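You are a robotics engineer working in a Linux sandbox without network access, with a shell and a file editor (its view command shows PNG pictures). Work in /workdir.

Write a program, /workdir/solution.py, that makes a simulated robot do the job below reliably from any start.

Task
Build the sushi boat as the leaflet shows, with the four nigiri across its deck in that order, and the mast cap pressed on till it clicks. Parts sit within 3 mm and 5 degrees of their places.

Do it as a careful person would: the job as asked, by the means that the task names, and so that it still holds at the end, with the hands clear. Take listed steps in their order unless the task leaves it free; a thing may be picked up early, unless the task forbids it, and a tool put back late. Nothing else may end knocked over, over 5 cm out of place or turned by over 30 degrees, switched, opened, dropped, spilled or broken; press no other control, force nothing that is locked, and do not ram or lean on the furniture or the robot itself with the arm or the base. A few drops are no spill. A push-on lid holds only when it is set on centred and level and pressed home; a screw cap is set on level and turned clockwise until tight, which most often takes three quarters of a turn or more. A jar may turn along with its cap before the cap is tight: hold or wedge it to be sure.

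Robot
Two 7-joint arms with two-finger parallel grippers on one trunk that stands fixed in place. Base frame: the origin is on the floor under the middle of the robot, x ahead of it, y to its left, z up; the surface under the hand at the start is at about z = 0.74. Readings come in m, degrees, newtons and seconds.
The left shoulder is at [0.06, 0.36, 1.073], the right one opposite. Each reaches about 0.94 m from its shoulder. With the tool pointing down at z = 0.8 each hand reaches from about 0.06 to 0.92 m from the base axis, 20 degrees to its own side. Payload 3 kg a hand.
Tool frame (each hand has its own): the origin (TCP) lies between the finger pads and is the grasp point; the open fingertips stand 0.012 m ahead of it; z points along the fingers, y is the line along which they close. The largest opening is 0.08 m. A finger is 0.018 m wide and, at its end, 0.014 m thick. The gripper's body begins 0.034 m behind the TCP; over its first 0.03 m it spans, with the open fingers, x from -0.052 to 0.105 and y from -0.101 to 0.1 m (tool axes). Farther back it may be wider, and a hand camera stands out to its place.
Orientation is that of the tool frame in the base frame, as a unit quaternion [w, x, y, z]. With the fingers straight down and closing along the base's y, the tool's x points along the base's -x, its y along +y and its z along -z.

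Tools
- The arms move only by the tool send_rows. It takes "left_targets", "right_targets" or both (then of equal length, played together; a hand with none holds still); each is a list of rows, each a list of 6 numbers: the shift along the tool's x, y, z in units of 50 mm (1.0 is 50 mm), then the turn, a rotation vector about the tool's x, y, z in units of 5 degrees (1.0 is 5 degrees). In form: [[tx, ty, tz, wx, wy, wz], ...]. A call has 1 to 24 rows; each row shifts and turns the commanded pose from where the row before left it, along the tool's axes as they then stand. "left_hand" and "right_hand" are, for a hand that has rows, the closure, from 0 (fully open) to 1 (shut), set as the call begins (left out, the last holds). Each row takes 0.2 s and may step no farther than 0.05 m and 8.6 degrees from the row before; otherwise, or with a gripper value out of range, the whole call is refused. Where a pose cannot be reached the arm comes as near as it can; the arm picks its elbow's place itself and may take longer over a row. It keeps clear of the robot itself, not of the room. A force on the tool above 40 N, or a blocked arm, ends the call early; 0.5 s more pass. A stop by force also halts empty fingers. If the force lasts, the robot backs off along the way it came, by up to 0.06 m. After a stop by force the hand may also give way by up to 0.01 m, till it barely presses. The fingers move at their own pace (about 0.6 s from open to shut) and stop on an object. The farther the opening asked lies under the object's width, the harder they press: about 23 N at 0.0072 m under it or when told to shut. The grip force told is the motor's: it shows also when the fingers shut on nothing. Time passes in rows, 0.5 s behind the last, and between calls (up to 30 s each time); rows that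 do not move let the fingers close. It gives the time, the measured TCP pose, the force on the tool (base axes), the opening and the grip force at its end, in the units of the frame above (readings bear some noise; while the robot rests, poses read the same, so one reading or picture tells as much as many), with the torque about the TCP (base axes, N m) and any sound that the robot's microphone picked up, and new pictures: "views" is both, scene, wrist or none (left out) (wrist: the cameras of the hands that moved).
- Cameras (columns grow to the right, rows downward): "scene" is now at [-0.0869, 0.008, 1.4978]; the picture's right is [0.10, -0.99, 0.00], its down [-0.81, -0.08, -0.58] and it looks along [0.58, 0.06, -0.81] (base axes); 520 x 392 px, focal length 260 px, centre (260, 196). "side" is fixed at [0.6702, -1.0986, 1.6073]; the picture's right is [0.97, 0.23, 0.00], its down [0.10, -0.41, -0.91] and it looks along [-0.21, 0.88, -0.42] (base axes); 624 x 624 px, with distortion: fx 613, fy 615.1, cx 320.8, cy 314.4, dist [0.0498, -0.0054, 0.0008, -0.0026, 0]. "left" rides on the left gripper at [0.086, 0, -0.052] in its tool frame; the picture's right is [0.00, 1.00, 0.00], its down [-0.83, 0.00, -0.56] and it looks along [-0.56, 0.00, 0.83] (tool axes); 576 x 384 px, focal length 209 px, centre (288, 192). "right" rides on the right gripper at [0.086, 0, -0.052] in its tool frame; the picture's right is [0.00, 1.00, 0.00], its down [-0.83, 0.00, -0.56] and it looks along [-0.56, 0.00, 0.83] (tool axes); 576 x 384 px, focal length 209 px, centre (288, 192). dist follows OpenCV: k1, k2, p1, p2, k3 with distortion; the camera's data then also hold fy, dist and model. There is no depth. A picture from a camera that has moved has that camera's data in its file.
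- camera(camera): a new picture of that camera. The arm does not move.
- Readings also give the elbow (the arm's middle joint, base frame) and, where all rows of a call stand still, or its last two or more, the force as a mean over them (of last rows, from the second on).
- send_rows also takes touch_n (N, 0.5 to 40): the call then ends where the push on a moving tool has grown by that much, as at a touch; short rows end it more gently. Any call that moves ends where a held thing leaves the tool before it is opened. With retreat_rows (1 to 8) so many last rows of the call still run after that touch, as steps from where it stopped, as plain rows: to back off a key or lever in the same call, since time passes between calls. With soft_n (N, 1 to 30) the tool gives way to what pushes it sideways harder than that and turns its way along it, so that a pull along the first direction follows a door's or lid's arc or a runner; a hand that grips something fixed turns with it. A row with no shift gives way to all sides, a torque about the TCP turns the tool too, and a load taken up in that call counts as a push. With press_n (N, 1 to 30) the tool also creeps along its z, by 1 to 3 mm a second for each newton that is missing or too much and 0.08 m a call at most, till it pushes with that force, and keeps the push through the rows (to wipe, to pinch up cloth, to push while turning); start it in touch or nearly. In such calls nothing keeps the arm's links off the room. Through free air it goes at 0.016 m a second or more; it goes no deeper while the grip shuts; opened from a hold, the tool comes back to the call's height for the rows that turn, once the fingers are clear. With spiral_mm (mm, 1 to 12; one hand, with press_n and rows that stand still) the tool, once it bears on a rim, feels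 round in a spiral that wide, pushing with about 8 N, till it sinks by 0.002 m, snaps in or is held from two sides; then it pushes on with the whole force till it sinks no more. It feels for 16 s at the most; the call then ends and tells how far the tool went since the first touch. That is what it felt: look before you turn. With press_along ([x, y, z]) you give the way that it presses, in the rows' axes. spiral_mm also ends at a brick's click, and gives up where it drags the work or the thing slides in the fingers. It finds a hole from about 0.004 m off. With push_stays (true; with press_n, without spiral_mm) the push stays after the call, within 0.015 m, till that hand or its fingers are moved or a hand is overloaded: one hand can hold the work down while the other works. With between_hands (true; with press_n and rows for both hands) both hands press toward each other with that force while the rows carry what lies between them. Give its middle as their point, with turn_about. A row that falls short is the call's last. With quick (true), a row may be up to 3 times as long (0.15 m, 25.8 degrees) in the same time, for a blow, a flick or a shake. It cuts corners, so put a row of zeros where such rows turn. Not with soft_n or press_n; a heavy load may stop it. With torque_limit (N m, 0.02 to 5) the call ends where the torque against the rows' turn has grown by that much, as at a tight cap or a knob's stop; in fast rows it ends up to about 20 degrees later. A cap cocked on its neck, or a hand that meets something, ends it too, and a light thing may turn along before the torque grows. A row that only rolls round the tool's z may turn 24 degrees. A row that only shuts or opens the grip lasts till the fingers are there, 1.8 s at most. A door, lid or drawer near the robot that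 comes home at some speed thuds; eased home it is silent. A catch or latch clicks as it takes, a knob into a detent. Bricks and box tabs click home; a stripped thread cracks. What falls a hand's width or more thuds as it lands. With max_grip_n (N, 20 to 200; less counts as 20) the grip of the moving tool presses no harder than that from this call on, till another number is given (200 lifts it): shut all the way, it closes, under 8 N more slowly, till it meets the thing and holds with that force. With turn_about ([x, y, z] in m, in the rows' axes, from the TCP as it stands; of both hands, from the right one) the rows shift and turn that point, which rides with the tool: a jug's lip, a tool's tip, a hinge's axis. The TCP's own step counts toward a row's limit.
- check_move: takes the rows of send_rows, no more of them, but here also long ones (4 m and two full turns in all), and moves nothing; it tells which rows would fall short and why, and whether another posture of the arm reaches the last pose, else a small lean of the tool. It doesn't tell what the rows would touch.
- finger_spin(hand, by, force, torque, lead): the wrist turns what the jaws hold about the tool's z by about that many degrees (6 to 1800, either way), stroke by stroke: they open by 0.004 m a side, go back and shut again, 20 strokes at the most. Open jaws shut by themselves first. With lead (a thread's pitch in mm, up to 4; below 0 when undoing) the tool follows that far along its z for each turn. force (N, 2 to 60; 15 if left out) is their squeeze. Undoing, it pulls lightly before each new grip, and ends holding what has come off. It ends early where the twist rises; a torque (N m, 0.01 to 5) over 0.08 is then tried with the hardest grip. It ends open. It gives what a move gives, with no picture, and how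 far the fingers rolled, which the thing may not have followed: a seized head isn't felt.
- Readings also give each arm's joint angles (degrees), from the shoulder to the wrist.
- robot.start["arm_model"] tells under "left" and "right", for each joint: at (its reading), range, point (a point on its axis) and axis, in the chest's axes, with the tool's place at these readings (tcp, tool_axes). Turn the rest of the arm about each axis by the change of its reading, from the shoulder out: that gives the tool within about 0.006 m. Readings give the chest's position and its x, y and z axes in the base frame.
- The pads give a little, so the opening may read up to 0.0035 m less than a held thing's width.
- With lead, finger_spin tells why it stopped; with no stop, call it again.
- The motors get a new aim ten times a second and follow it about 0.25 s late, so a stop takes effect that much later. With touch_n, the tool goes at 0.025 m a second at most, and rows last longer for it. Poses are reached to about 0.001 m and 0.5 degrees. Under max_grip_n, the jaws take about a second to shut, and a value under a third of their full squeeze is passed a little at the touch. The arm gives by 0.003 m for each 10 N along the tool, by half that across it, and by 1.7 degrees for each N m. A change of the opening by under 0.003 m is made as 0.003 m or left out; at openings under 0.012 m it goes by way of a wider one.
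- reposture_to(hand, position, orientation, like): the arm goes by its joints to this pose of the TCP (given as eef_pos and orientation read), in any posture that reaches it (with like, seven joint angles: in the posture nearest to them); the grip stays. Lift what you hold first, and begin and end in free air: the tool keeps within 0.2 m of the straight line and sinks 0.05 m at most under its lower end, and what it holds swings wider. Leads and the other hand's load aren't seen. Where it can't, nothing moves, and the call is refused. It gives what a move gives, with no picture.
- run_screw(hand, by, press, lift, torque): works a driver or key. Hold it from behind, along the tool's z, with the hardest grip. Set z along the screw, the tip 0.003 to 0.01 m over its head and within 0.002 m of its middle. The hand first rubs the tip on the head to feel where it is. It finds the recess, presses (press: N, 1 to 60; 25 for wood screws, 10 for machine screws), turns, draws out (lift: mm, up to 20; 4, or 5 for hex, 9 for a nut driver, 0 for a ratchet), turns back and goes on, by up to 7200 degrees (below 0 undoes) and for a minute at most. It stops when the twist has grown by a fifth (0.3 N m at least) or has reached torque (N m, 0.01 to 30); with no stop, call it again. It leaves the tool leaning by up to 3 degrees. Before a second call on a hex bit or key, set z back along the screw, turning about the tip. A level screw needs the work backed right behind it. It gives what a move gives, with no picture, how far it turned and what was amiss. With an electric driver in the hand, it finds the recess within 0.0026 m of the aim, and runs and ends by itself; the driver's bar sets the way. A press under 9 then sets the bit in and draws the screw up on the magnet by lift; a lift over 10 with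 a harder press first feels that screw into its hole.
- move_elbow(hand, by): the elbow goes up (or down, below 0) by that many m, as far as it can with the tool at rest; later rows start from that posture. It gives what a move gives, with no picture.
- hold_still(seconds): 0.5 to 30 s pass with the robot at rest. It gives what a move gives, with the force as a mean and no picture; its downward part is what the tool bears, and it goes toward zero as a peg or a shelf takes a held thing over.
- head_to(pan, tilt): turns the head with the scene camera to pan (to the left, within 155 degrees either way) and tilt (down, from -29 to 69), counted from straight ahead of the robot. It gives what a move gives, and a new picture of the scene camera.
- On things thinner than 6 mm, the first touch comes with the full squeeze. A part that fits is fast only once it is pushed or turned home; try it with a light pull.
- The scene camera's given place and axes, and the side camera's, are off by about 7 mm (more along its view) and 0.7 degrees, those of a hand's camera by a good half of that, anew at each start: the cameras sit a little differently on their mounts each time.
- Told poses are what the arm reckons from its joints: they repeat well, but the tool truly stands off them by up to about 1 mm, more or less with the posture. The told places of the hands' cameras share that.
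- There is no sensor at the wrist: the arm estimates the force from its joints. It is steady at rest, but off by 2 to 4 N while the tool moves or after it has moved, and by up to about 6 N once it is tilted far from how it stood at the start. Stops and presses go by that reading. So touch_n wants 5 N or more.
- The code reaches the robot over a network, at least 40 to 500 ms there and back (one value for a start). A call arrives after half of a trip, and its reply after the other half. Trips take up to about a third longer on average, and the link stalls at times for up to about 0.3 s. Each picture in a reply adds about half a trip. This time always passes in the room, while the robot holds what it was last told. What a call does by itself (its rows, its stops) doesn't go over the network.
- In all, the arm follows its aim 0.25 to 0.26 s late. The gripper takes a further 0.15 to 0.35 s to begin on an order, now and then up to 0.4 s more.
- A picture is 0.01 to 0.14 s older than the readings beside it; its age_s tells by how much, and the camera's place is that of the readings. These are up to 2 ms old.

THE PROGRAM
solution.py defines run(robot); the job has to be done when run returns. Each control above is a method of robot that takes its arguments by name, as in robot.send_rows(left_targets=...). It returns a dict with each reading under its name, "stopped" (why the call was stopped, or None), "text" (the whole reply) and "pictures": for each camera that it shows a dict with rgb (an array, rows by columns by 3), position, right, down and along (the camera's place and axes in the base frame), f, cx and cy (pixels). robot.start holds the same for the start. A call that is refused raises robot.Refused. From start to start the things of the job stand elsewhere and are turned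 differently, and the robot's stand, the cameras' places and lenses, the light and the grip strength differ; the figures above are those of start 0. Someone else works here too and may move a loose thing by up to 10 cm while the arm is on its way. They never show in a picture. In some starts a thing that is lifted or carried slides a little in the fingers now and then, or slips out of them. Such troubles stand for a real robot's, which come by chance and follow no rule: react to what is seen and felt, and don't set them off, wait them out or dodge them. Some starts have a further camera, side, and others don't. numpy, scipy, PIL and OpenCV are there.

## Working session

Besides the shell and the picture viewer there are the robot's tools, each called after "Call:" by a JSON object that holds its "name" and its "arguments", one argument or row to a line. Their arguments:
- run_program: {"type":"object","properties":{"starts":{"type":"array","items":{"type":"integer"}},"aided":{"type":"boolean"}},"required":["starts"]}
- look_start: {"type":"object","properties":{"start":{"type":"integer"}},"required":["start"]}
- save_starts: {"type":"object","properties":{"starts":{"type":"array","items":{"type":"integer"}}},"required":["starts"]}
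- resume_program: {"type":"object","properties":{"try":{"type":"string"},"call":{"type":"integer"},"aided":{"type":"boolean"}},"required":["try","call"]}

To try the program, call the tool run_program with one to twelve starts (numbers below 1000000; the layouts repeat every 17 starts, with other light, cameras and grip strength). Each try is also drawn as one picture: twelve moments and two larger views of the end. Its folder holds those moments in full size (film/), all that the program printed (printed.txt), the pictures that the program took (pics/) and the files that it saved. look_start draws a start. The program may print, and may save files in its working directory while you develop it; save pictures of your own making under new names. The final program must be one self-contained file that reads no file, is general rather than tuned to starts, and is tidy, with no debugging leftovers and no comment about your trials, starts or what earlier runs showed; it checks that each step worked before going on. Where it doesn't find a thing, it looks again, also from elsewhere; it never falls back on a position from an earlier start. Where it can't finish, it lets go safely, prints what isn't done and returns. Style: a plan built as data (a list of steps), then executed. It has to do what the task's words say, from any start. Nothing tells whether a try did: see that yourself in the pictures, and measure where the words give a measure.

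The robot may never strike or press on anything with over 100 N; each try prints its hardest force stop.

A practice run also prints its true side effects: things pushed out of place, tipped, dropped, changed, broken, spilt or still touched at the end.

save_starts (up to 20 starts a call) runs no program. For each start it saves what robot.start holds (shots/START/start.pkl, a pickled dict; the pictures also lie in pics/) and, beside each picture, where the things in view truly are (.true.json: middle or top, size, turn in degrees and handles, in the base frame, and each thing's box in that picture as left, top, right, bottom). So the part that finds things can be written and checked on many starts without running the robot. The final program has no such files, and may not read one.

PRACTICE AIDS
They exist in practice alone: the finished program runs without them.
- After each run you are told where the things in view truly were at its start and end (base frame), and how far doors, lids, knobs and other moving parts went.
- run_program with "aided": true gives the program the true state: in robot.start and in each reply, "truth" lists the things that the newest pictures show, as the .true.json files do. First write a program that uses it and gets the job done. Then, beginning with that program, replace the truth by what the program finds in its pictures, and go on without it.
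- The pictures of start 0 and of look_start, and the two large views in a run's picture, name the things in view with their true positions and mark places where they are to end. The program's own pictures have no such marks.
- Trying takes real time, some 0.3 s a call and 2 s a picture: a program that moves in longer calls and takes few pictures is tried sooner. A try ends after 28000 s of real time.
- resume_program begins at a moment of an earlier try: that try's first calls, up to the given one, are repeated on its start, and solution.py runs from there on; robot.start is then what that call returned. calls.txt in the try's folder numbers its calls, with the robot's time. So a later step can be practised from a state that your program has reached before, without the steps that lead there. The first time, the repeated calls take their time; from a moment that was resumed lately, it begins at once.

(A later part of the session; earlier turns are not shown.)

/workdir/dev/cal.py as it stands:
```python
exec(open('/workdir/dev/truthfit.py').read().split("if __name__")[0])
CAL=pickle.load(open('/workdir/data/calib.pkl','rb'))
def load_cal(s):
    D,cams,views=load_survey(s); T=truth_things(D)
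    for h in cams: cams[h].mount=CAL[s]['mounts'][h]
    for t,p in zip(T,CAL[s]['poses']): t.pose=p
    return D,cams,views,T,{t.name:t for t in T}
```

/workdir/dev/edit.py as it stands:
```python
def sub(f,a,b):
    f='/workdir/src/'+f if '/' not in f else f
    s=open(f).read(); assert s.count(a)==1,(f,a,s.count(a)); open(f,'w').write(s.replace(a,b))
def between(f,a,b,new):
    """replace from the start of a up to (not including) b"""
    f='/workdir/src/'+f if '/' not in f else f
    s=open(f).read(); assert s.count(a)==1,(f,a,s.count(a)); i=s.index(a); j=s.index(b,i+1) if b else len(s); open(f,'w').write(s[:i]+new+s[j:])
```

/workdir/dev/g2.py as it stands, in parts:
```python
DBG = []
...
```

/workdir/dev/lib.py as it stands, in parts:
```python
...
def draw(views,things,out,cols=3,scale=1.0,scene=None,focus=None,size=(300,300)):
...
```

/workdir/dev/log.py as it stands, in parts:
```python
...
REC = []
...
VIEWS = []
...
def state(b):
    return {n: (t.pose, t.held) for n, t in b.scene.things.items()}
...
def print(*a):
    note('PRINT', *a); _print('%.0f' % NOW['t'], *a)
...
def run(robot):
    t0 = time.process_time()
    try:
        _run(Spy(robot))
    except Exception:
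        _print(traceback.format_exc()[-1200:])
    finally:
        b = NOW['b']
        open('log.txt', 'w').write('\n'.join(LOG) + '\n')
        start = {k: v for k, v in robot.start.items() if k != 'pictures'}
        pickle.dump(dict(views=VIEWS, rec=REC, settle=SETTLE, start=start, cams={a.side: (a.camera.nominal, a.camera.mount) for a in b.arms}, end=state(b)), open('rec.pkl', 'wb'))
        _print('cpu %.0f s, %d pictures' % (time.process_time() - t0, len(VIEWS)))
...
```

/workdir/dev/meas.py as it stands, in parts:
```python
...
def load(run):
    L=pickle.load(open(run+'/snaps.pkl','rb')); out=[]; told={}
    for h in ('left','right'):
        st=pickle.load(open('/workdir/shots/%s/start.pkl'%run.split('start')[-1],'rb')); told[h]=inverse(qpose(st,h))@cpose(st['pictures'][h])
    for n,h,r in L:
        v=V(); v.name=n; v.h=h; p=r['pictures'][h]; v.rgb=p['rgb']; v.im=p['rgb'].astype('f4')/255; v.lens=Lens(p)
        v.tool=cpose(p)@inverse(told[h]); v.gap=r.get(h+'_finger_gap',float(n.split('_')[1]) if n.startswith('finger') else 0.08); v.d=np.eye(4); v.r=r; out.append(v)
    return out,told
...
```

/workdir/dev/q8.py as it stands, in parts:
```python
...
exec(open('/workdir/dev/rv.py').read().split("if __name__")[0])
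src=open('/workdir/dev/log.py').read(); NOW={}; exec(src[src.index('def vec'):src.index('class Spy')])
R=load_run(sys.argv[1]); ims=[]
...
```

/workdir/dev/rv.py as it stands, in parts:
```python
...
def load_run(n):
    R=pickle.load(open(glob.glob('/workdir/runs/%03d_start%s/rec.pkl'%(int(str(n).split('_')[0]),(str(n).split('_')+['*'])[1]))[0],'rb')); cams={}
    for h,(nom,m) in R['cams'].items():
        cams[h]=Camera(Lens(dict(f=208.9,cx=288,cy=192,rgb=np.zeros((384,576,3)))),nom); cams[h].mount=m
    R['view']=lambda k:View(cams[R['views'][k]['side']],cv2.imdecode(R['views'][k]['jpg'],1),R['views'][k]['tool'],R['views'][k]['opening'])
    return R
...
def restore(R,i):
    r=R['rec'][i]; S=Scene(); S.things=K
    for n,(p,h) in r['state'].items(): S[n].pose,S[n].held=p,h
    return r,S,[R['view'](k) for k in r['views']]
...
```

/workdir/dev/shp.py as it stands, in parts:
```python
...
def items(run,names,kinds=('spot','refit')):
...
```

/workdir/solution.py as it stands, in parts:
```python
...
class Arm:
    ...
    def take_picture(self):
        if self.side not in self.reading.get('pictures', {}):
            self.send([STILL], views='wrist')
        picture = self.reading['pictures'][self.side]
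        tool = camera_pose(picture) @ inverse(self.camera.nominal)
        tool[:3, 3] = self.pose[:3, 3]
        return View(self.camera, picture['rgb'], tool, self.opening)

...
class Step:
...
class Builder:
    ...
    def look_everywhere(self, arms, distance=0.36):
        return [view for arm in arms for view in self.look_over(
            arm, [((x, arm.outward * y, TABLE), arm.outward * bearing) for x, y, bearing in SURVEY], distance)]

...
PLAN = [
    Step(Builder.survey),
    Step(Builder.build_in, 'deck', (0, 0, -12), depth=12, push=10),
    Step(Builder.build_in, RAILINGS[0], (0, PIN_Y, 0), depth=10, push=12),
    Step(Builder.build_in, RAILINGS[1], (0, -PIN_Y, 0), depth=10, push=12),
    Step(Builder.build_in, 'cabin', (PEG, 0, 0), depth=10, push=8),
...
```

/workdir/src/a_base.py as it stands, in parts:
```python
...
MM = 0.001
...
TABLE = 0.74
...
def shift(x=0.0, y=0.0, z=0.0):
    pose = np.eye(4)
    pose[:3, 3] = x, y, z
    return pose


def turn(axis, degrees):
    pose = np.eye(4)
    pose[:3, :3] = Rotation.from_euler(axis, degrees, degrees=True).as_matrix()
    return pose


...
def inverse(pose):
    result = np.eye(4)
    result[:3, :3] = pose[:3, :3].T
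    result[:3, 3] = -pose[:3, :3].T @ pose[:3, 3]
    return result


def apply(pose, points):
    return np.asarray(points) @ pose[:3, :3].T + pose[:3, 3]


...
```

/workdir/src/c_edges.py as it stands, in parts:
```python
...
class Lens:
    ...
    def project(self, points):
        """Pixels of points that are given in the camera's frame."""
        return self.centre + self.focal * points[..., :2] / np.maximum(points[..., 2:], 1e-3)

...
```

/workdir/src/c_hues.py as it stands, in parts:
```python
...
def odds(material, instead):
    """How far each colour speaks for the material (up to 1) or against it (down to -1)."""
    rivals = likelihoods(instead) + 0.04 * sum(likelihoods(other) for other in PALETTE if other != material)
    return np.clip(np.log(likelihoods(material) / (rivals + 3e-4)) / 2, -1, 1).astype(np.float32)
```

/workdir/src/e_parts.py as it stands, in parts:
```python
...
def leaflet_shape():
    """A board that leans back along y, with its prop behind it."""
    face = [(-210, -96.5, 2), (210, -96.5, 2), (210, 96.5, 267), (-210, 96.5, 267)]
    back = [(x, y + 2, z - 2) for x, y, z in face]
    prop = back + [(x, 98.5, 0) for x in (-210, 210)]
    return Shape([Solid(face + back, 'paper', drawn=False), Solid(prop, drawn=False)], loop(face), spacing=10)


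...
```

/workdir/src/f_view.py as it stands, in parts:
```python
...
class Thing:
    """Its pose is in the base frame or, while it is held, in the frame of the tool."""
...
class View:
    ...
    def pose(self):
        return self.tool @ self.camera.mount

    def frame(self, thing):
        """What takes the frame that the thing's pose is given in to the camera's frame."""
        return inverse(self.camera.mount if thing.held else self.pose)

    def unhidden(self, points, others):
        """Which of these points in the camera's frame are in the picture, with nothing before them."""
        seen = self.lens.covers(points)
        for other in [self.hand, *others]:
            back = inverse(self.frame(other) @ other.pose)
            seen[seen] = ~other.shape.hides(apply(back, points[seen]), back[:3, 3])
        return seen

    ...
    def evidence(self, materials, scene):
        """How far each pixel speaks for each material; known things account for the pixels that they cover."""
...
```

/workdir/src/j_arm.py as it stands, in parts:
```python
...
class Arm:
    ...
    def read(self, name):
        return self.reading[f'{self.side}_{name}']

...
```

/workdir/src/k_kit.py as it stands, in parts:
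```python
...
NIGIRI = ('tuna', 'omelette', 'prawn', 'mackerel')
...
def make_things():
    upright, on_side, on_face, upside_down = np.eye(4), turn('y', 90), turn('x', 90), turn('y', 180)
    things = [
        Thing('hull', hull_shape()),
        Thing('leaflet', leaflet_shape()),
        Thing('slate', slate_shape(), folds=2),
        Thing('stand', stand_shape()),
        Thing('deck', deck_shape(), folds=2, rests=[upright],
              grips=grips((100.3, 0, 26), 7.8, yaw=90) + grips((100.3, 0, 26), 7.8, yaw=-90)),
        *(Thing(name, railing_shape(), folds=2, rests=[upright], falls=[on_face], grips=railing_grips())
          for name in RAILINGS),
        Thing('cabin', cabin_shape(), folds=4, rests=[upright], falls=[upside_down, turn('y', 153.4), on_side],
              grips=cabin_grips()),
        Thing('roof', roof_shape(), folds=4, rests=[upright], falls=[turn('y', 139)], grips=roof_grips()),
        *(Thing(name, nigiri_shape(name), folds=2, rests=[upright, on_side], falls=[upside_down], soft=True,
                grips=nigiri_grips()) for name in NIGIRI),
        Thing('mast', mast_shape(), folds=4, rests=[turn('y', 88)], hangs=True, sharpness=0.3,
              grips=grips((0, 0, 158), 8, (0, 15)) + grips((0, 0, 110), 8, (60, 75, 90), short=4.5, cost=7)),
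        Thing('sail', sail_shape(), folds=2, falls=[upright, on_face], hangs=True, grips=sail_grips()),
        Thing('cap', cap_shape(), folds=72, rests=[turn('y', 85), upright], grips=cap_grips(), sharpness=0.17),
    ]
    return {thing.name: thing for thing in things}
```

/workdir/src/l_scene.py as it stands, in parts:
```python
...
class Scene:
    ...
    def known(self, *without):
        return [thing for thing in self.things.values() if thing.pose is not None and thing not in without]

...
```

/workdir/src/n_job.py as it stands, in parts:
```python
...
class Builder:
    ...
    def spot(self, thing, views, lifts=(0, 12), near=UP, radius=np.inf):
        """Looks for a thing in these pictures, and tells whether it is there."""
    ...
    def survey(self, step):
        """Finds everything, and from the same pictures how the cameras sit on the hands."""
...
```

```bash
cd /workdir; export OMP_NUM_THREADS=1 OPENBLAS_NUM_THREADS=1; grep -n "def leaflet_shape" -A14 src/e_parts.py; grep -n "leaflet" runs/038_start68/log.txt | head -3; cat > dev/q13.py <<'E'
exec(open('/workdir/dev/rv.py').read().split("if __name__")[0])
R=load_run('38_68'); r,S,V=restore(R,199); S['cap'].pose=r['result'][0]
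print(S['cap'].middle, S['leaflet'].pose.round(3), apply(inverse(S['leaflet'].pose),S['cap'].middle))
ims=[draw([v],[S['leaflet'],S['cap']],None,1,1.2,[]) for v in V]
cv2.imwrite('/workdir/v/d.png',np.vstack([np.hstack(ims[i:i+2]) for i in range(0,len(ims),2)]))
print([t for t in R['views'][r['views'][1]]['truth'] if 'leaf' in t['name']])
E
python3 dev/q13.py; sed -n 60,114p src/f_view.py
```

```text
88:def leaflet_shape():
89-    """A board that leans back along y, with its prop behind it."""
90-    face = [(-210, -96.5, 2), (210, -96.5, 2), (210, 96.5, 267), (-210, 96.5, 267)]
91-    back = [(x, y + 2, z - 2) for x, y, z in face]
92-    prop = back + [(x, 98.5, 0) for x in (-210, 210)]
93-    return Shape([Solid(face + back, 'paper', drawn=False), Solid(prop, drawn=False)], loop(face), spacing=10)
94-
95-
96-@lru_cache(maxsize=None)
97-def hand_shape(opening, margin, whole=True):
98-    """The gripper in its tool frame, grown by the margin except at the pads."""
99-    solids = [Solid(ring(19 + margin, 101 + margin, margin - 34) + ring(25 + margin, 103 + margin, -104)
100-                    + ring(32 + margin, 25, -90))]
101-    if whole:
102-        camera = [(94 + margin, margin - 50), (106 + margin, -68), (88, -84), (30, -102), (30, margin - 87)]
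2:  65.9  #1 spot leaflet 14 views ratio0.24 sup0.46 moved0 
479:1689.8 TRUTH sushi boat leaflet moved [79.0 -10.0 0.0]
491:1770.5 TRUTH sushi boat leaflet moved [33.0 -7.0 0.0]
[0.72 0.06 0.77] [[ 0.98  0.17  0.    0.88]
 [-0.17  0.98 -0.01 -0.09]
 [-0.    0.    1.    0.74]
 [ 0.    0.    0.    1.  ]] [-0.18  0.12  0.03]
[{'name': 'sushi boat leaflet', 'centre': [0.786, 0.045, 0.873], 'size': [0.42, 0.193, 0.265], 'yaw': -100.0, 'tilt': 0, 'foot_top_z': [0.74, 1.005]}]
        self.camera, self.lens, self.rgb, self.tool = camera, camera.lens, rgb, tool
        self.image = rgb.astype(np.float32) / 255
        self.hand = Thing('hand', hand_shape(round(opening / MM) - 1, 3, whole=False), shift(z=MM), held=True)

    @property
    def pose(self):
        return self.tool @ self.camera.mount

    def frame(self, thing):
        """What takes the frame that the thing's pose is given in to the camera's frame."""
        return inverse(self.camera.mount if thing.held else self.pose)

    def unhidden(self, points, others):
        """Which of these points in the camera's frame are in the picture, with nothing before them."""
        seen = self.lens.covers(points)
        for other in [self.hand, *others]:
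            back = inverse(self.frame(other) @ other.pose)
            seen[seen] = ~other.shape.hides(apply(back, points[seen]), back[:3, 3])
        return seen

    def edges_of(self, thing, scene):
        """Indices of the thing's edge points that show here."""
        pose, edges = self.frame(thing) @ thing.pose, thing.shape.edges
        index = np.flatnonzero(edges.facing(inverse(pose)[:3, 3]))
        others = [other for other in scene if other.name != thing.name]
        return index[self.unhidden(apply(pose, edges.points[index]), [thing, *others])]

    def outline(self, thing, solid):
        """The pixels that a solid of a thing covers, as a polygon."""
        corners = apply(self.frame(thing) @ thing.pose, solid.corners)
        ahead, behind = corners[corners[:, 2] > 0.01], corners[corners[:, 2] <= 0.01]
        cuts = [a + (b - a) * (a[2] - 0.01) / (a[2] - b[2]) for a in ahead for b in behind]
        pixels = self.lens.project(np.vstack([ahead, *cuts])) if len(ahead) else [(-9, -9)]
        return cv2.convexHull(np.round(pixels).astype(np.int32))

    def evidence(self, materials, scene):
        """How far each pixel speaks for each material; known things account for the pixels that they cover."""
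        codes = self.rgb // 4 @ np.array([64 * 64, 64, 1])
        maps = np.array([odds(material, 'table')[codes] for material in materials])
        for layer in [maps[k] for k in np.flatnonzero(materials == 'rice')]:
            glare = cv2.morphologyEx((layer > 0).astype(np.uint8), cv2.MORPH_OPEN, np.ones((37, 37), np.uint8))
            layer[(cv2.dilate(glare, np.ones((37, 37), np.uint8)) > 0) & (layer > 0)] = -0.2
        covers = {}
        for thing in [self.hand, *scene]:
            for solid in thing.shape.solids:
                cover = covers.setdefault(solid.colour, np.zeros(codes.shape, np.uint8))
                cv2.fillConvexPoly(cover, self.outline(thing, solid), 1)
        for colour, cover in covers.items():
            inside = np.nonzero(cv2.dilate(cover, np.ones((3, 3), np.uint8)))
            for material, layer in zip(materials, maps):
                beyond = odds(material, colour)[codes[inside]] if colour else 0
                beyond, least = (1.4 * beyond - 0.4, -1) if colour == 'slate' else (2 * beyond - 1, 0)
                layer[inside] = np.maximum(np.minimum(layer[inside], beyond), least)
        maps[:, [0, -1]] = maps[:, :, [0, -1]] = 0
        return maps
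```

View /workdir/v/d.png

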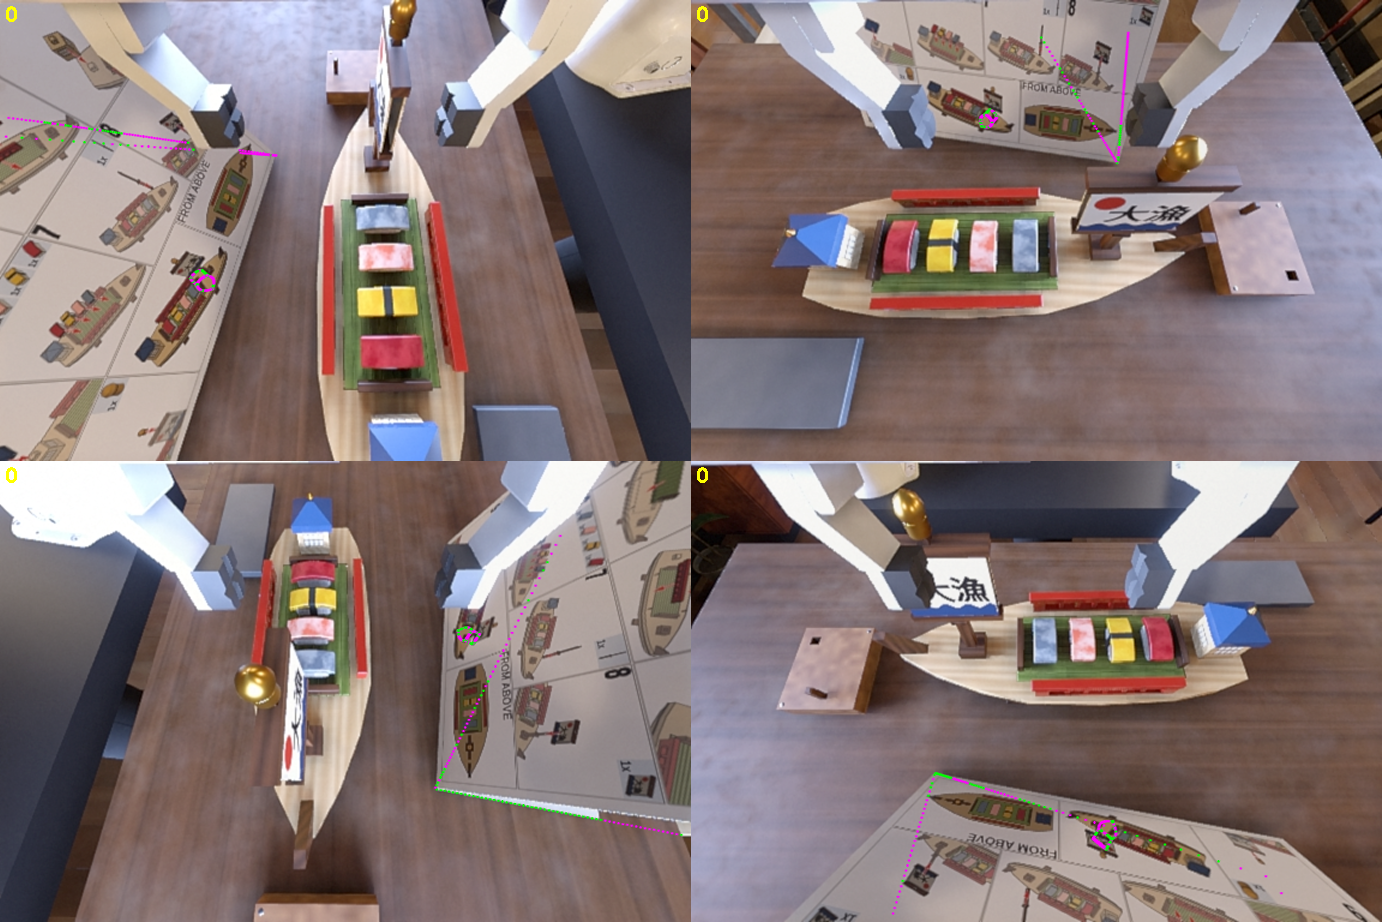

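```bash
cd /workdir; export OMP_NUM_THREADS=1 OPENBLAS_NUM_THREADS=1; cat > dev/q14.py <<'E'
exec(open('/workdir/dev/rv.py').read().split("if __name__")[0])
import os
for d in sorted(glob.glob('/workdir/runs/0*_start*/rec.pkl')):
    n=d.split('/')[3]
    if int(n[:3])<12: continue
    try: R=pickle.load(open(d,'rb'))
    except Exception: continue
    r=[r for r in R['rec'] if r['name']=='leaflet' and r['kind']=='spot']
    T=[t for v in R['views'] for t in v['truth'] or [] if 'leaf' in t['name']]
    if not r or not T or r[-1]['result'][0] is None: continue
    p=r[-1]['result'][0]; t=T[0]
    line=[l for l in open(d.replace('rec.pkl','log.txt')) if 'spot leaflet' in l][-1].split()
    print(n, len(r), *line[6:8], 'true',t['centre'][:2],t['yaw'],'err',np.round((p[:2,3]-t['centre'][:2])*1000), round((np.degrees(np.arctan2(p[1,0],p[0,0]))-t['yaw']+180)%360-180))
E
python3 dev/q14.py | awk '{printf "%s\n",$0}' | cut -c1-110; cat src/c_hues.py
```

```text
015_start3 1 ratio0.84 sup0.85 true [0.857, 0.183] -92.0 err [ 1. -3.] 0
016_start3 1 ratio0.84 sup0.86 true [0.857, 0.183] -92.0 err [ 1. -2.] 0
021_start3 1 ratio0.85 sup0.85 true [0.857, 0.183] -92.0 err [ 1. -1.] 0
022_start3 1 ratio0.85 sup0.85 true [0.857, 0.183] -92.0 err [ 1. -1.] 0
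025_start10 1 ratio0.78 sup0.84 true [0.842, 0.134] -99.0 err [-0. -2.] 0
025_start4 1 ratio0.88 sup0.87 true [0.906, 0.128] -88.0 err [1. 2.] 0
025_start6 1 ratio0.69 sup0.85 true [0.879, 0.058] -90.0 err [ 1. -0.] 0
025_start8 1 ratio0.81 sup0.85 true [0.868, 0.184] -90.0 err [0. 1.] 0
026_start10 1 ratio0.78 sup0.84 true [0.842, 0.134] -99.0 err [-0. -2.] 0
026_start4 1 ratio0.88 sup0.85 true [0.906, 0.128] -88.0 err [1. 1.] 0
026_start6 1 ratio0.72 sup0.86 true [0.879, 0.058] -90.0 err [ 0. -0.] 0
027_start10 1 ratio0.76 sup0.84 true [0.842, 0.134] -99.0 err [-0. -2.] 0
027_start13 1 ratio0.88 sup0.83 true [0.788, 0.026] -95.0 err [-0. -1.] 0
027_start5 1 ratio0.86 sup0.83 true [0.874, -0.032] -94.0 err [0. 1.] 0
027_start6 1 ratio0.71 sup0.86 true [0.879, 0.058] -90.0 err [ 0. -0.] 0
028_start0 1 ratio0.80 sup0.85 true [0.786, 0.045] -100.0 err [-1. -1.] 0
028_start13 1 ratio0.88 sup0.83 true [0.788, 0.026] -95.0 err [-0. -1.] 0
028_start5 1 ratio0.86 sup0.83 true [0.874, -0.032] -94.0 err [-0.  1.] 0
028_start7 1 ratio0.85 sup0.80 true [0.848, 0.056] -92.0 err [ 1. -1.] 0
028_start9 1 ratio0.84 sup0.79 true [0.79, 0.03] -89.0 err [-1. -2.] 0
029_start35 1 ratio0.82 sup0.72 true [0.838, 0.042] -91.0 err [ 0. -5.] 0
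030_start36 1 ratio0.78 sup0.78 true [0.897, 0.031] -95.0 err [ 0. -1.] 0
030_start37 1 ratio0.76 sup0.83 true [0.857, 0.183] -92.0 err [0. 0.] 0
030_start38 1 ratio0.86 sup0.76 true [0.906, 0.128] -88.0 err [-1.  1.] 0
030_start43 1 ratio0.86 sup0.70 true [0.79, 0.03] -89.0 err [-0. -1.] 0
030_start45 1 ratio0.91 sup0.72 true [0.789, -0.007] -84.0 err [ 0. -1.] 0
030_start46 1 ratio0.75 sup0.65 true [0.775, -0.046] -92.0 err [-0. -3.] 0
034_start1 1 ratio0.82 sup0.73 true [0.838, 0.042] -91.0 err [ 0. -1.] 0
034_start3 1 ratio0.86 sup0.79 true [0.857, 0.183] -92.0 err [ 1. -1.] 0
035_start16 1 ratio0.76 sup0.67 true [0.944, 0.154] -96.0 err [0. 3.] 0
035_start3 1 ratio0.85 sup0.79 true [0.857, 0.183] -92.0 err [ 1. -1.] 0
035_start7 1 ratio0.85 sup0.71 true [0.848, 0.056] -92.0 err [ 1. -1.] 0
036_start16 1 ratio0.76 sup0.68 true [0.944, 0.154] -96.0 err [-0.  3.] 0
036_start3 1 ratio0.85 sup0.80 true [0.857, 0.183] -92.0 err [ 1. -1.] 0
037_start52 1 ratio0.88 sup0.76 true [0.838, 0.042] -91.0 err [ 0. -2.] -1
037_start55 1 ratio0.58 sup0.82 true [0.906, 0.128] -88.0 err [0. 1.] 0
037_start57 1 ratio0.80 sup0.76 true [0.879, 0.058] -90.0 err [ 0. -1.] 0
037_start58 1 ratio0.93 sup0.77 true [0.848, 0.056] -92.0 err [-1. -1.] 0
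037_start59 1 ratio0.86 sup0.78 true [0.868, 0.184] -90.0 err [-0.  2.] 0
037_start61 1 ratio0.70 sup0.79 true [0.842, 0.134] -99.0 err [-0. -1.] 0
037_start64 1 ratio0.52 sup0.75 true [0.788, 0.026] -95.0 err [ 0. -1.] 0
037_start66 1 ratio0.89 sup0.75 true [0.861, -0.1] -81.0 err [-0.  1.] 0
038_start56 1 ratio0.81 sup0.78 true [0.874, -0.032] -94.0 err [-0.  3.] 0
038_start57 1 ratio0.81 sup0.75 true [0.879, 0.058] -90.0 err [ 0. -1.] 0
038_start58 1 ratio0.93 sup0.78 true [0.848, 0.056] -92.0 err [-1. -2.] 0
038_start64 1 ratio0.50 sup0.74 true [0.788, 0.026] -95.0 err [ 0. -2.] 0
038_start68 1 ratio0.24 sup0.46 true [0.786, 0.045] -100.0 err [  93. -132.] 90
038_start82 1 ratio0.86 sup0.70 true [0.893, -0.033] -82.0 err [ 2. -3.] 0
038_start84 1 ratio0.83 sup0.76 true [0.944, 0.154] -96.0 err [ 2. -2.] 0


# ---------------------------------------------------------------- colours

PALETTE = {
    'table': '231812 3d2b24 503930 55423e 664c42 725b57 6f656c 8f828e',
    'walnut': '221109 342628 543a30 6e5855 9b92a1',
    'pine': '77634a 9f886f bba994 c3ab8b e0c8ac dfcfc1 f8e6cc',
    'oak': '412413 7d5b41 9d765d a98b7f c6aeb2',
    'green': '5d6a3f 60753b 78904e 819878 8ea663 a6bdaa',
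    'blue': '101220 29283e 1b2c59 343f6a 2c4a8c 7d91cc',
    'red': '5b110e 76322e 9a2521 a93b3c 9f5f6d dcb6d4',
    'tuna': '801922 782b2e a72733 bb384b b65465 b77e91',
    'prawn': '8d5450 b17674 d8786f de9898 e9b3ba f1cdd9',
    'omelette': '382004 5e3c06 8a5c06 b4840c 826828 c2a026 c0a347 eecf41 fcec73 ebde99',
    'mackerel': '4d5c75 637494 748bb2 889abb 98b1da bbd2f4',
    'rice': '7a7a83 98989e aeb2c3 c8c8cc eef1f8',
    'cloth': '882423 999398 b4b0b8 ccc9d2 eef1f8',
    'paper': '64646c 7a6d58 969aaa b2b2be ccd1e4 eef1f8',
    'slate': '303440 3f4659 484a57 545d73 78829f',
    'brass': '361c09 462803 6b4817 977845 a07c24 e8cc70 fff6dc',
}


def tone(rgb):
    """Colours as points in a space in which one unit is about what a material varies by."""
    logs = np.log(rgb + 16.0)
    chroma = logs[:, :2] - logs[:, 1:]
    size = np.linalg.norm(chroma, axis=1, keepdims=True) / 0.4 + 1e-6
    chroma = chroma * np.arcsinh(size) / size
    return np.c_[chroma @ [1, 1] / 0.12, chroma @ [1, -1] / 0.07, logs.mean(axis=1) / 0.17]


@lru_cache(maxsize=None)
def likelihoods(material):
    """How well each of 64 x 64 x 64 colours suits the material."""
    swatches = tone(np.array([list(bytes.fromhex(code)) for code in PALETTE[material].split()]))
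    colours = tone(np.indices((64, 64, 64)).reshape(3, -1).T * 4 + 2)
    return np.mean([(1 + ((colours - swatch) ** 2).sum(axis=1) / 6) ** -4.5 for swatch in swatches], axis=0)


@lru_cache(maxsize=None)
def odds(material, instead):
    """How far each colour speaks for the material (up to 1) or against it (down to -1)."""
    rivals = likelihoods(instead) + 0.04 * sum(likelihoods(other) for other in PALETTE if other != material)
    return np.clip(np.log(likelihoods(material) / (rivals + 3e-4)) / 2, -1, 1).astype(np.float32)
```

```bash
cd /workdir; export OMP_NUM_THREADS=1 OPENBLAS_NUM_THREADS=1; cat > dev/q15.py <<'E'
exec(open('/workdir/dev/rv.py').read().split("if __name__")[0])
R=load_run('38_68'); r,S,V=restore(R,1)
ims=[]
for v in V[2:]:
    m=v.evidence(np.array(['paper']),S.known())[0]
    im=np.hstack([v.rgb[:,:,::-1],cv2.applyColorMap(((m+1)*127).astype(np.uint8),cv2.COLORMAP_JET)])
    ims.append(cv2.resize(im[::-1,::-1],None,fx=.42,fy=.42,interpolation=cv2.INTER_AREA))
while len(ims)%3: ims.append(ims[0]*0)
cv2.imwrite('/workdir/v/d.png',np.vstack([np.hstack(ims[i:i+3]) for i in range(0,len(ims),3)]))
E
python3 dev/q15.py; cat dev/t8.py | head -50; cat dev/all8.sh; ls data | head -40 | tr '\n' ' '
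```

```text
exec(open('/workdir/dev/cal.py').read())
def symerr(t,P,n):
    best=min(np.linalg.norm(to_vector(inverse(t.pose)@P@turn('z',360*k/n))[3:])/DEG for k in range(n))
    return np.linalg.norm(apply(P,t.shape.middle)-t.middle)/MM,best
DBG=[]
for s in (map(int,sys.argv[1:]) if sys.argv[1:] else STARTS):
    _,ccal,_,T,N=load_cal(s); D,cams,views=load_survey(s); t0=time.time(); line_=f'{s:2d}'; log=[]
    for h in cams:
        p=D['start']['pictures'][h]; views.append(View(cams[h],p['rgb'],camera_pose(p)@inverse(cams[h].nominal),0.08))
    K=make_things(); known=lambda:[t for t in K.values() if t.pose is not None]
    def loc(n,lifts=(0,)):
        DBG.clear(); K[n].pose=find(K[n],views,known(),lifts,UP,np.inf)
        tr=[t for t in T if t.name[:5]==n.replace('other ','')[:5]]
        for _,q,tot,most,sup in DBG: log.append((s,n,min(symerr(t,q,K[n].folds)[0] for t in tr),tot,most,sup,q is K[n].pose))
    loc('hull')
    K['hull'].pose=levelled(K['hull']); adjust({K['hull']:FLAT},views,known(),(14,12,12,10,10,8,8,6,6,4,4,3,3,2),list(cams.values()))
    big=['slate','deck','railing','other railing','roof','cabin']
    for n in ['leaflet']+big: loc(n)
    big=[n for n in big if K[n].pose is not None]
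    for n in big: K[n].pose=levelled(K[n])
    adjust({K[n]:FLAT for n in ['hull']+big if K[n].pose is not None},views,known(),(8,8,6,6,5,5,4,4,3,3,2,2,1.5,1.5),list(cams.values()))
    for n in NIGIRI: loc(n,(0,12))
    loc('sail',[26])
    if K['sail'].pose is not None:
        tr=[K['stand'].at(K['sail'].pose@sp@inverse(SAIL_ON_STAND)) for sp in K['sail'].spins]
        sup=[fit(t,LEVEL,views,known()) for t in tr]; K['stand'].pose=tr[np.argmax(sup)].pose; line_+=' st %.2f/%.2f'%(max(sup),min(sup))
        K['mast'].pose=K['stand'].pose@MAST_IN_STAND; K['sail'].pose=K['stand'].pose@SAIL_ON_STAND
    loc('cap',(0,12))
    for n,th in K.items():
        if th.pose is None: line_+=' '+n+' NONE!'; continue
        t=min((t for t in T if t.name[:5]==n.replace('other ','')[:5]),key=lambda t:np.linalg.norm(t.middle-th.middle))
        d,a=symerr(t,th.pose,th.folds)
        if t.tilt and n!='cap': a=abs(tilt_of(th.pose)-t.tilt)
        if d>2.5 or a>4: line_+=f' {n[:4]} {d:.0f}/{a:.0f}'+('!' if d>8 or a>15 else ' ')
    line_+=' cams '+' '.join('%.1f/%.2f'%(apart(cams[h].mount,ccal[h].mount)[0]/MM,apart(cams[h].mount,ccal[h].mount)[1]) for h in cams)
    print(line_,'%.0fs'%(time.time()-t0),flush=True); pickle.dump(log,open(f'/tmp/log{s}.pkl','wb'))
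    pickle.dump(dict(poses={n:t.pose for n,t in K.items()},mounts={h:c.mount for h,c in cams.items()}),open(f'/workdir/data/found{s}.pk','wb'))
export OMP_NUM_THREADS=1 OPENBLAS_NUM_THREADS=1; (python dev/t8.py 0 1 2 3 4 5 6 7 8 9 10 11 12 > /tmp/a.txt &  python dev/t8.py 13 14 15 16 17 21 22 23 25 27 29 30 > /tmp/b.txt; wait); cat /tmp/a.txt /tmp/b.txt | cut -c1-330
calib.pkl colours.pkl found0.pk found1.pk found10.pk found11.pk found12.pk found13.pk found14.pk found15.pk found16.pk found17.pk found2.pk found21.pk found22.pk found23.pk found25.pk found27.pk found29.pk found3.pk found30.pk found4.pk found5.pk found6.pk found7.pk found8.pk found9.pk old s0.pkl s1.pkl s10.pkl s11.pkl s12.pkl s13.pkl s14.pkl s15.pkl s16.pkl s17.pkl s2.pkl s21.pkl 
```

View /workdir/v/d.png

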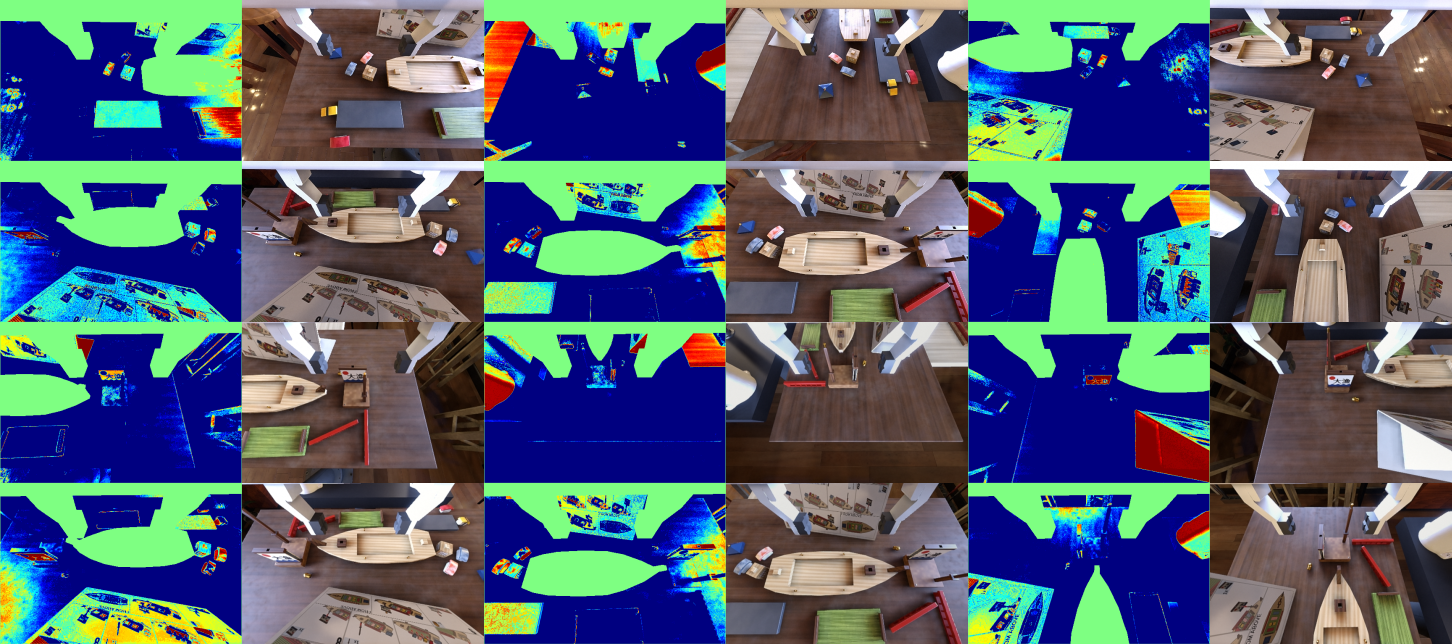

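```bash
cd /workdir; export OMP_NUM_THREADS=1 OPENBLAS_NUM_THREADS=1; cat > dev/q16.py <<'E'
exec(open('/workdir/dev/rv.py').read().split("if __name__")[0])
from scipy.cluster.vq import kmeans2
allc=[]
for n in '38_68 38_64 37_55 37_61 38_57 38_82 38_84 30_46 30_36 37_59 37_66 38_58 29_35'.split():
    R=load_run(n); r,S,V=restore(R,1); t=[t for v in R['views'] for t in v['truth'] or [] if 'leaf' in t['name']][0]
    L=S['leaflet']; L.pose=shift(*t['centre'][:2],TABLE)@turn('z',t['yaw']); sk=L.shape.skin; pr=L.shape.probes
    cols=[]
    for v in V:
        P=v.frame(L)@L.pose; pts=apply(P,sk.points[sk.colours=='paper']); nn=sk.normals[sk.colours=='paper']@P[:3,:3].T
        ok=((pts*nn).sum(1)<0)&v.unhidden(pts,[x for x in S.known() if x is not L])&(sk.normals[sk.colours=='paper'][:,1]<0)
        px=v.lens.project(pts[ok]).round().astype(int); cols.append(v.rgb[px[:,1].clip(0,383),px[:,0].clip(0,575)])
    c=np.vstack(cols).astype(float); o=odds('paper','table')[(c.astype(int)//4)@[4096,64,1]]
    lum=c.sum(1); q=c[lum>np.median(lum)*0.9]
    print(n,len(c),'%02x%02x%02x'%tuple(np.median(q,0).astype(int)),'odds %.2f'%o.mean())
E
python3 dev/q16.py
```

```text
38_68 8112 988985 odds -0.28
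38_64 8056 b4afbf odds 0.25
37_55 4490 9498ac odds 0.24
37_61 6655 a6a8b1 odds 0.41
38_57 5463 c7cae4 odds 0.47
38_82 5003 c3c9e0 odds 0.47
38_84 3756 c1c8db odds 0.40
30_46 8763 afb4cc odds 0.47
30_36 5025 a5b0c5 odds 0.40
37_59 5536 c6ccd6 odds 0.55
37_66 5372 d5e9fe odds 0.63
38_58 5859 c2cce4 odds 0.63
29_35 7309 dbdff3 odds 0.52
```

```bash
cd /workdir; export OMP_NUM_THREADS=1 OPENBLAS_NUM_THREADS=1; python3 - <<'E'
exec(open('dev/edit.py').read())
sub('c_hues.py',"'paper': '64646c 7a6d58 969aaa","'paper': '64646c 7a6d58 80736c 9c8e88 969aaa")
sub('k_kit.py',"Thing('leaflet', leaflet_shape()),","Thing('leaflet', leaflet_shape(), sharpness=0.55),")
E
cat dev/lib.py | head -20; cat > dev/t9.py <<'E'
"""the survey again, from the pictures of recorded runs"""
exec(open('/workdir/dev/rv.py').read().split("if __name__")[0])
import time, types
TN = {'hull': 'boat hull', 'deck': 'bamboo deck', 'cabin': 'boat cabin', 'roof': 'cabin roof', 'railing': 'boat railing', 'other railing': 'boat railing',
      'mast': 'boat mast', 'sail': 'boat sail', 'cap': 'mast cap', 'slate': 'sushi slate', 'leaflet':'sushi boat leaflet', **{n: n + ' nigiri' for n in NIGIRI}}
for n in sys.argv[1:]:
    R=load_run(n); first=R['rec'][0]['views']; V=[R['view'](k) for k in first]; t0=time.time()
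    cams=list({v.camera:0 for v in V})
    for c in cams: c.mount=c.nominal
    b=Builder.__new__(Builder); b.scene=Scene(); more=[V[2:]]
    b.arms=[types.SimpleNamespace(camera=v.camera,take_picture=lambda v=v:v) for v in V[:2]]
    b.look_everywhere=lambda *a:more.pop() if more else []
    T={}
    for k in first:
        for t in R['views'][k]['truth'] or []: T[t['name'],tuple(np.round(t['centre'],2)) if 'rail' in t['name'] else 0]=t
    out=n; info={}; spot=b.spot
    def sp(thing,*a):
        DBG.clear(); r=spot(thing,*a); d=[x for x in DBG if x[1] is thing.pose]
        if d: info[thing.name]=(d[0][2]/d[0][3],d[0][4])
        return r
    b.spot=sp
    try: b.survey(None)
    except Setback as e: out+=' !!'+str(e)
    for name,th in b.scene.things.items():
        c=[t for t in T.values() if t['name']==TN.get(name)]
        if th.pose is None or not c: continue
        t=min(c,key=lambda t:np.linalg.norm(th.middle-t['centre'])); d=np.linalg.norm((th.middle-t['centre'])[:2])/MM
        ra,su=info.get(name,(1,1))
        if d>(3 if name!='leaflet' else 7): out+=' %s %.0f%s'%(name,d,'!!'*int(d>8))
        if ra<0.45 or su<th.sharpness+0.1: out+=' (%s %.2f/%.2f)'%(name,ra,su)
    print(out,'%.0fs'%(time.time()-t0),flush=True)
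E
cat > dev/all9.sh <<'E'
export OMP_NUM_THREADS=1 OPENBLAS_NUM_THREADS=1; (python dev/t9.py 38_68 38_64 38_57 38_82 30_46 37_59 38_58 30_37 30_43 > /tmp/a.txt &  python dev/t9.py 37_55 37_61 38_84 30_36 37_66 29_35 38_56 37_52 30_38 30_45 > /tmp/b.txt; wait); cat /tmp/a.txt /tmp/b.txt | cut -c1-250
E
timeout 570 bash dev/all9.sh
```

```text
"""dev helpers: load the sources and the survey data"""
import sys,pickle,time,glob,os
FILES=sorted(glob.glob('/workdir/src/*.py'))
for f in FILES: exec(compile(open(f).read(),f,'exec'))
np.set_printoptions(precision=2,suppress=True,linewidth=200)
STARTS=sorted(int(os.path.basename(f)[1:-4]) for f in glob.glob('/workdir/data/s*.pkl'))
def qpose(r,h):
    q=r[h+'_orientation']; T=shift(*r[h+'_eef_pos']); T[:3,:3]=Rotation.from_quat([q[1],q[2],q[3],q[0]]).as_matrix(); return T
def load_survey(s):
    D=pickle.load(open(f'/workdir/data/s{s}.pkl','rb')); st=D['start']
    cams={h:Camera(Lens(st['pictures'][h]),inverse(qpose(st,h))@camera_pose(st['pictures'][h])) for h in ('left','right')}
    views=[View(cams[h],p['rgb'],camera_pose(p)@inverse(cams[h].nominal),o) for h,p,o in D['log']]
    return D,cams,views
def draw(views,things,out,cols=3,scale=1.0,scene=None,focus=None,size=(300,300)):
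    ims=[]
    for i,v in enumerate(views):
        im=cv2.resize((255*(v.rgb[...,::-1]/255.)**0.8).astype('u1'),None,fx=scale,fy=scale,interpolation=cv2.INTER_CUBIC)
        n=0
        for t in things:
            ix=v.edges_of(t,scene if scene is not None else things)
38_68 !!cannot find the leaflet 52s
38_64 (omelette 0.41/0.65) (mackerel 0.45/0.61) 58s
38_57 46s
38_82 (hull 0.86/0.38) (mackerel 0.35/0.62) 42s
30_46 41s
37_59 (sail 0.28/0.45) 38s
38_58 (other railing 0.21/0.63) 38s
30_37 (hull 0.87/0.40) (prawn 0.38/0.70) (sail 0.40/0.55) 38s
30_43 (omelette 0.44/0.76) (sail 0.31/0.58) 41s
37_55 (mackerel 0.28/0.72) 76s
37_61 50s
38_84 43s
30_36 42s
37_66 42s
29_35 46s
38_56 45s
37_52 (other railing 0.44/0.68) (sail 0.43/0.56) 39s
30_38 (prawn 0.44/0.69) 42s
30_45 (mackerel 0.34/0.53) 46s
```

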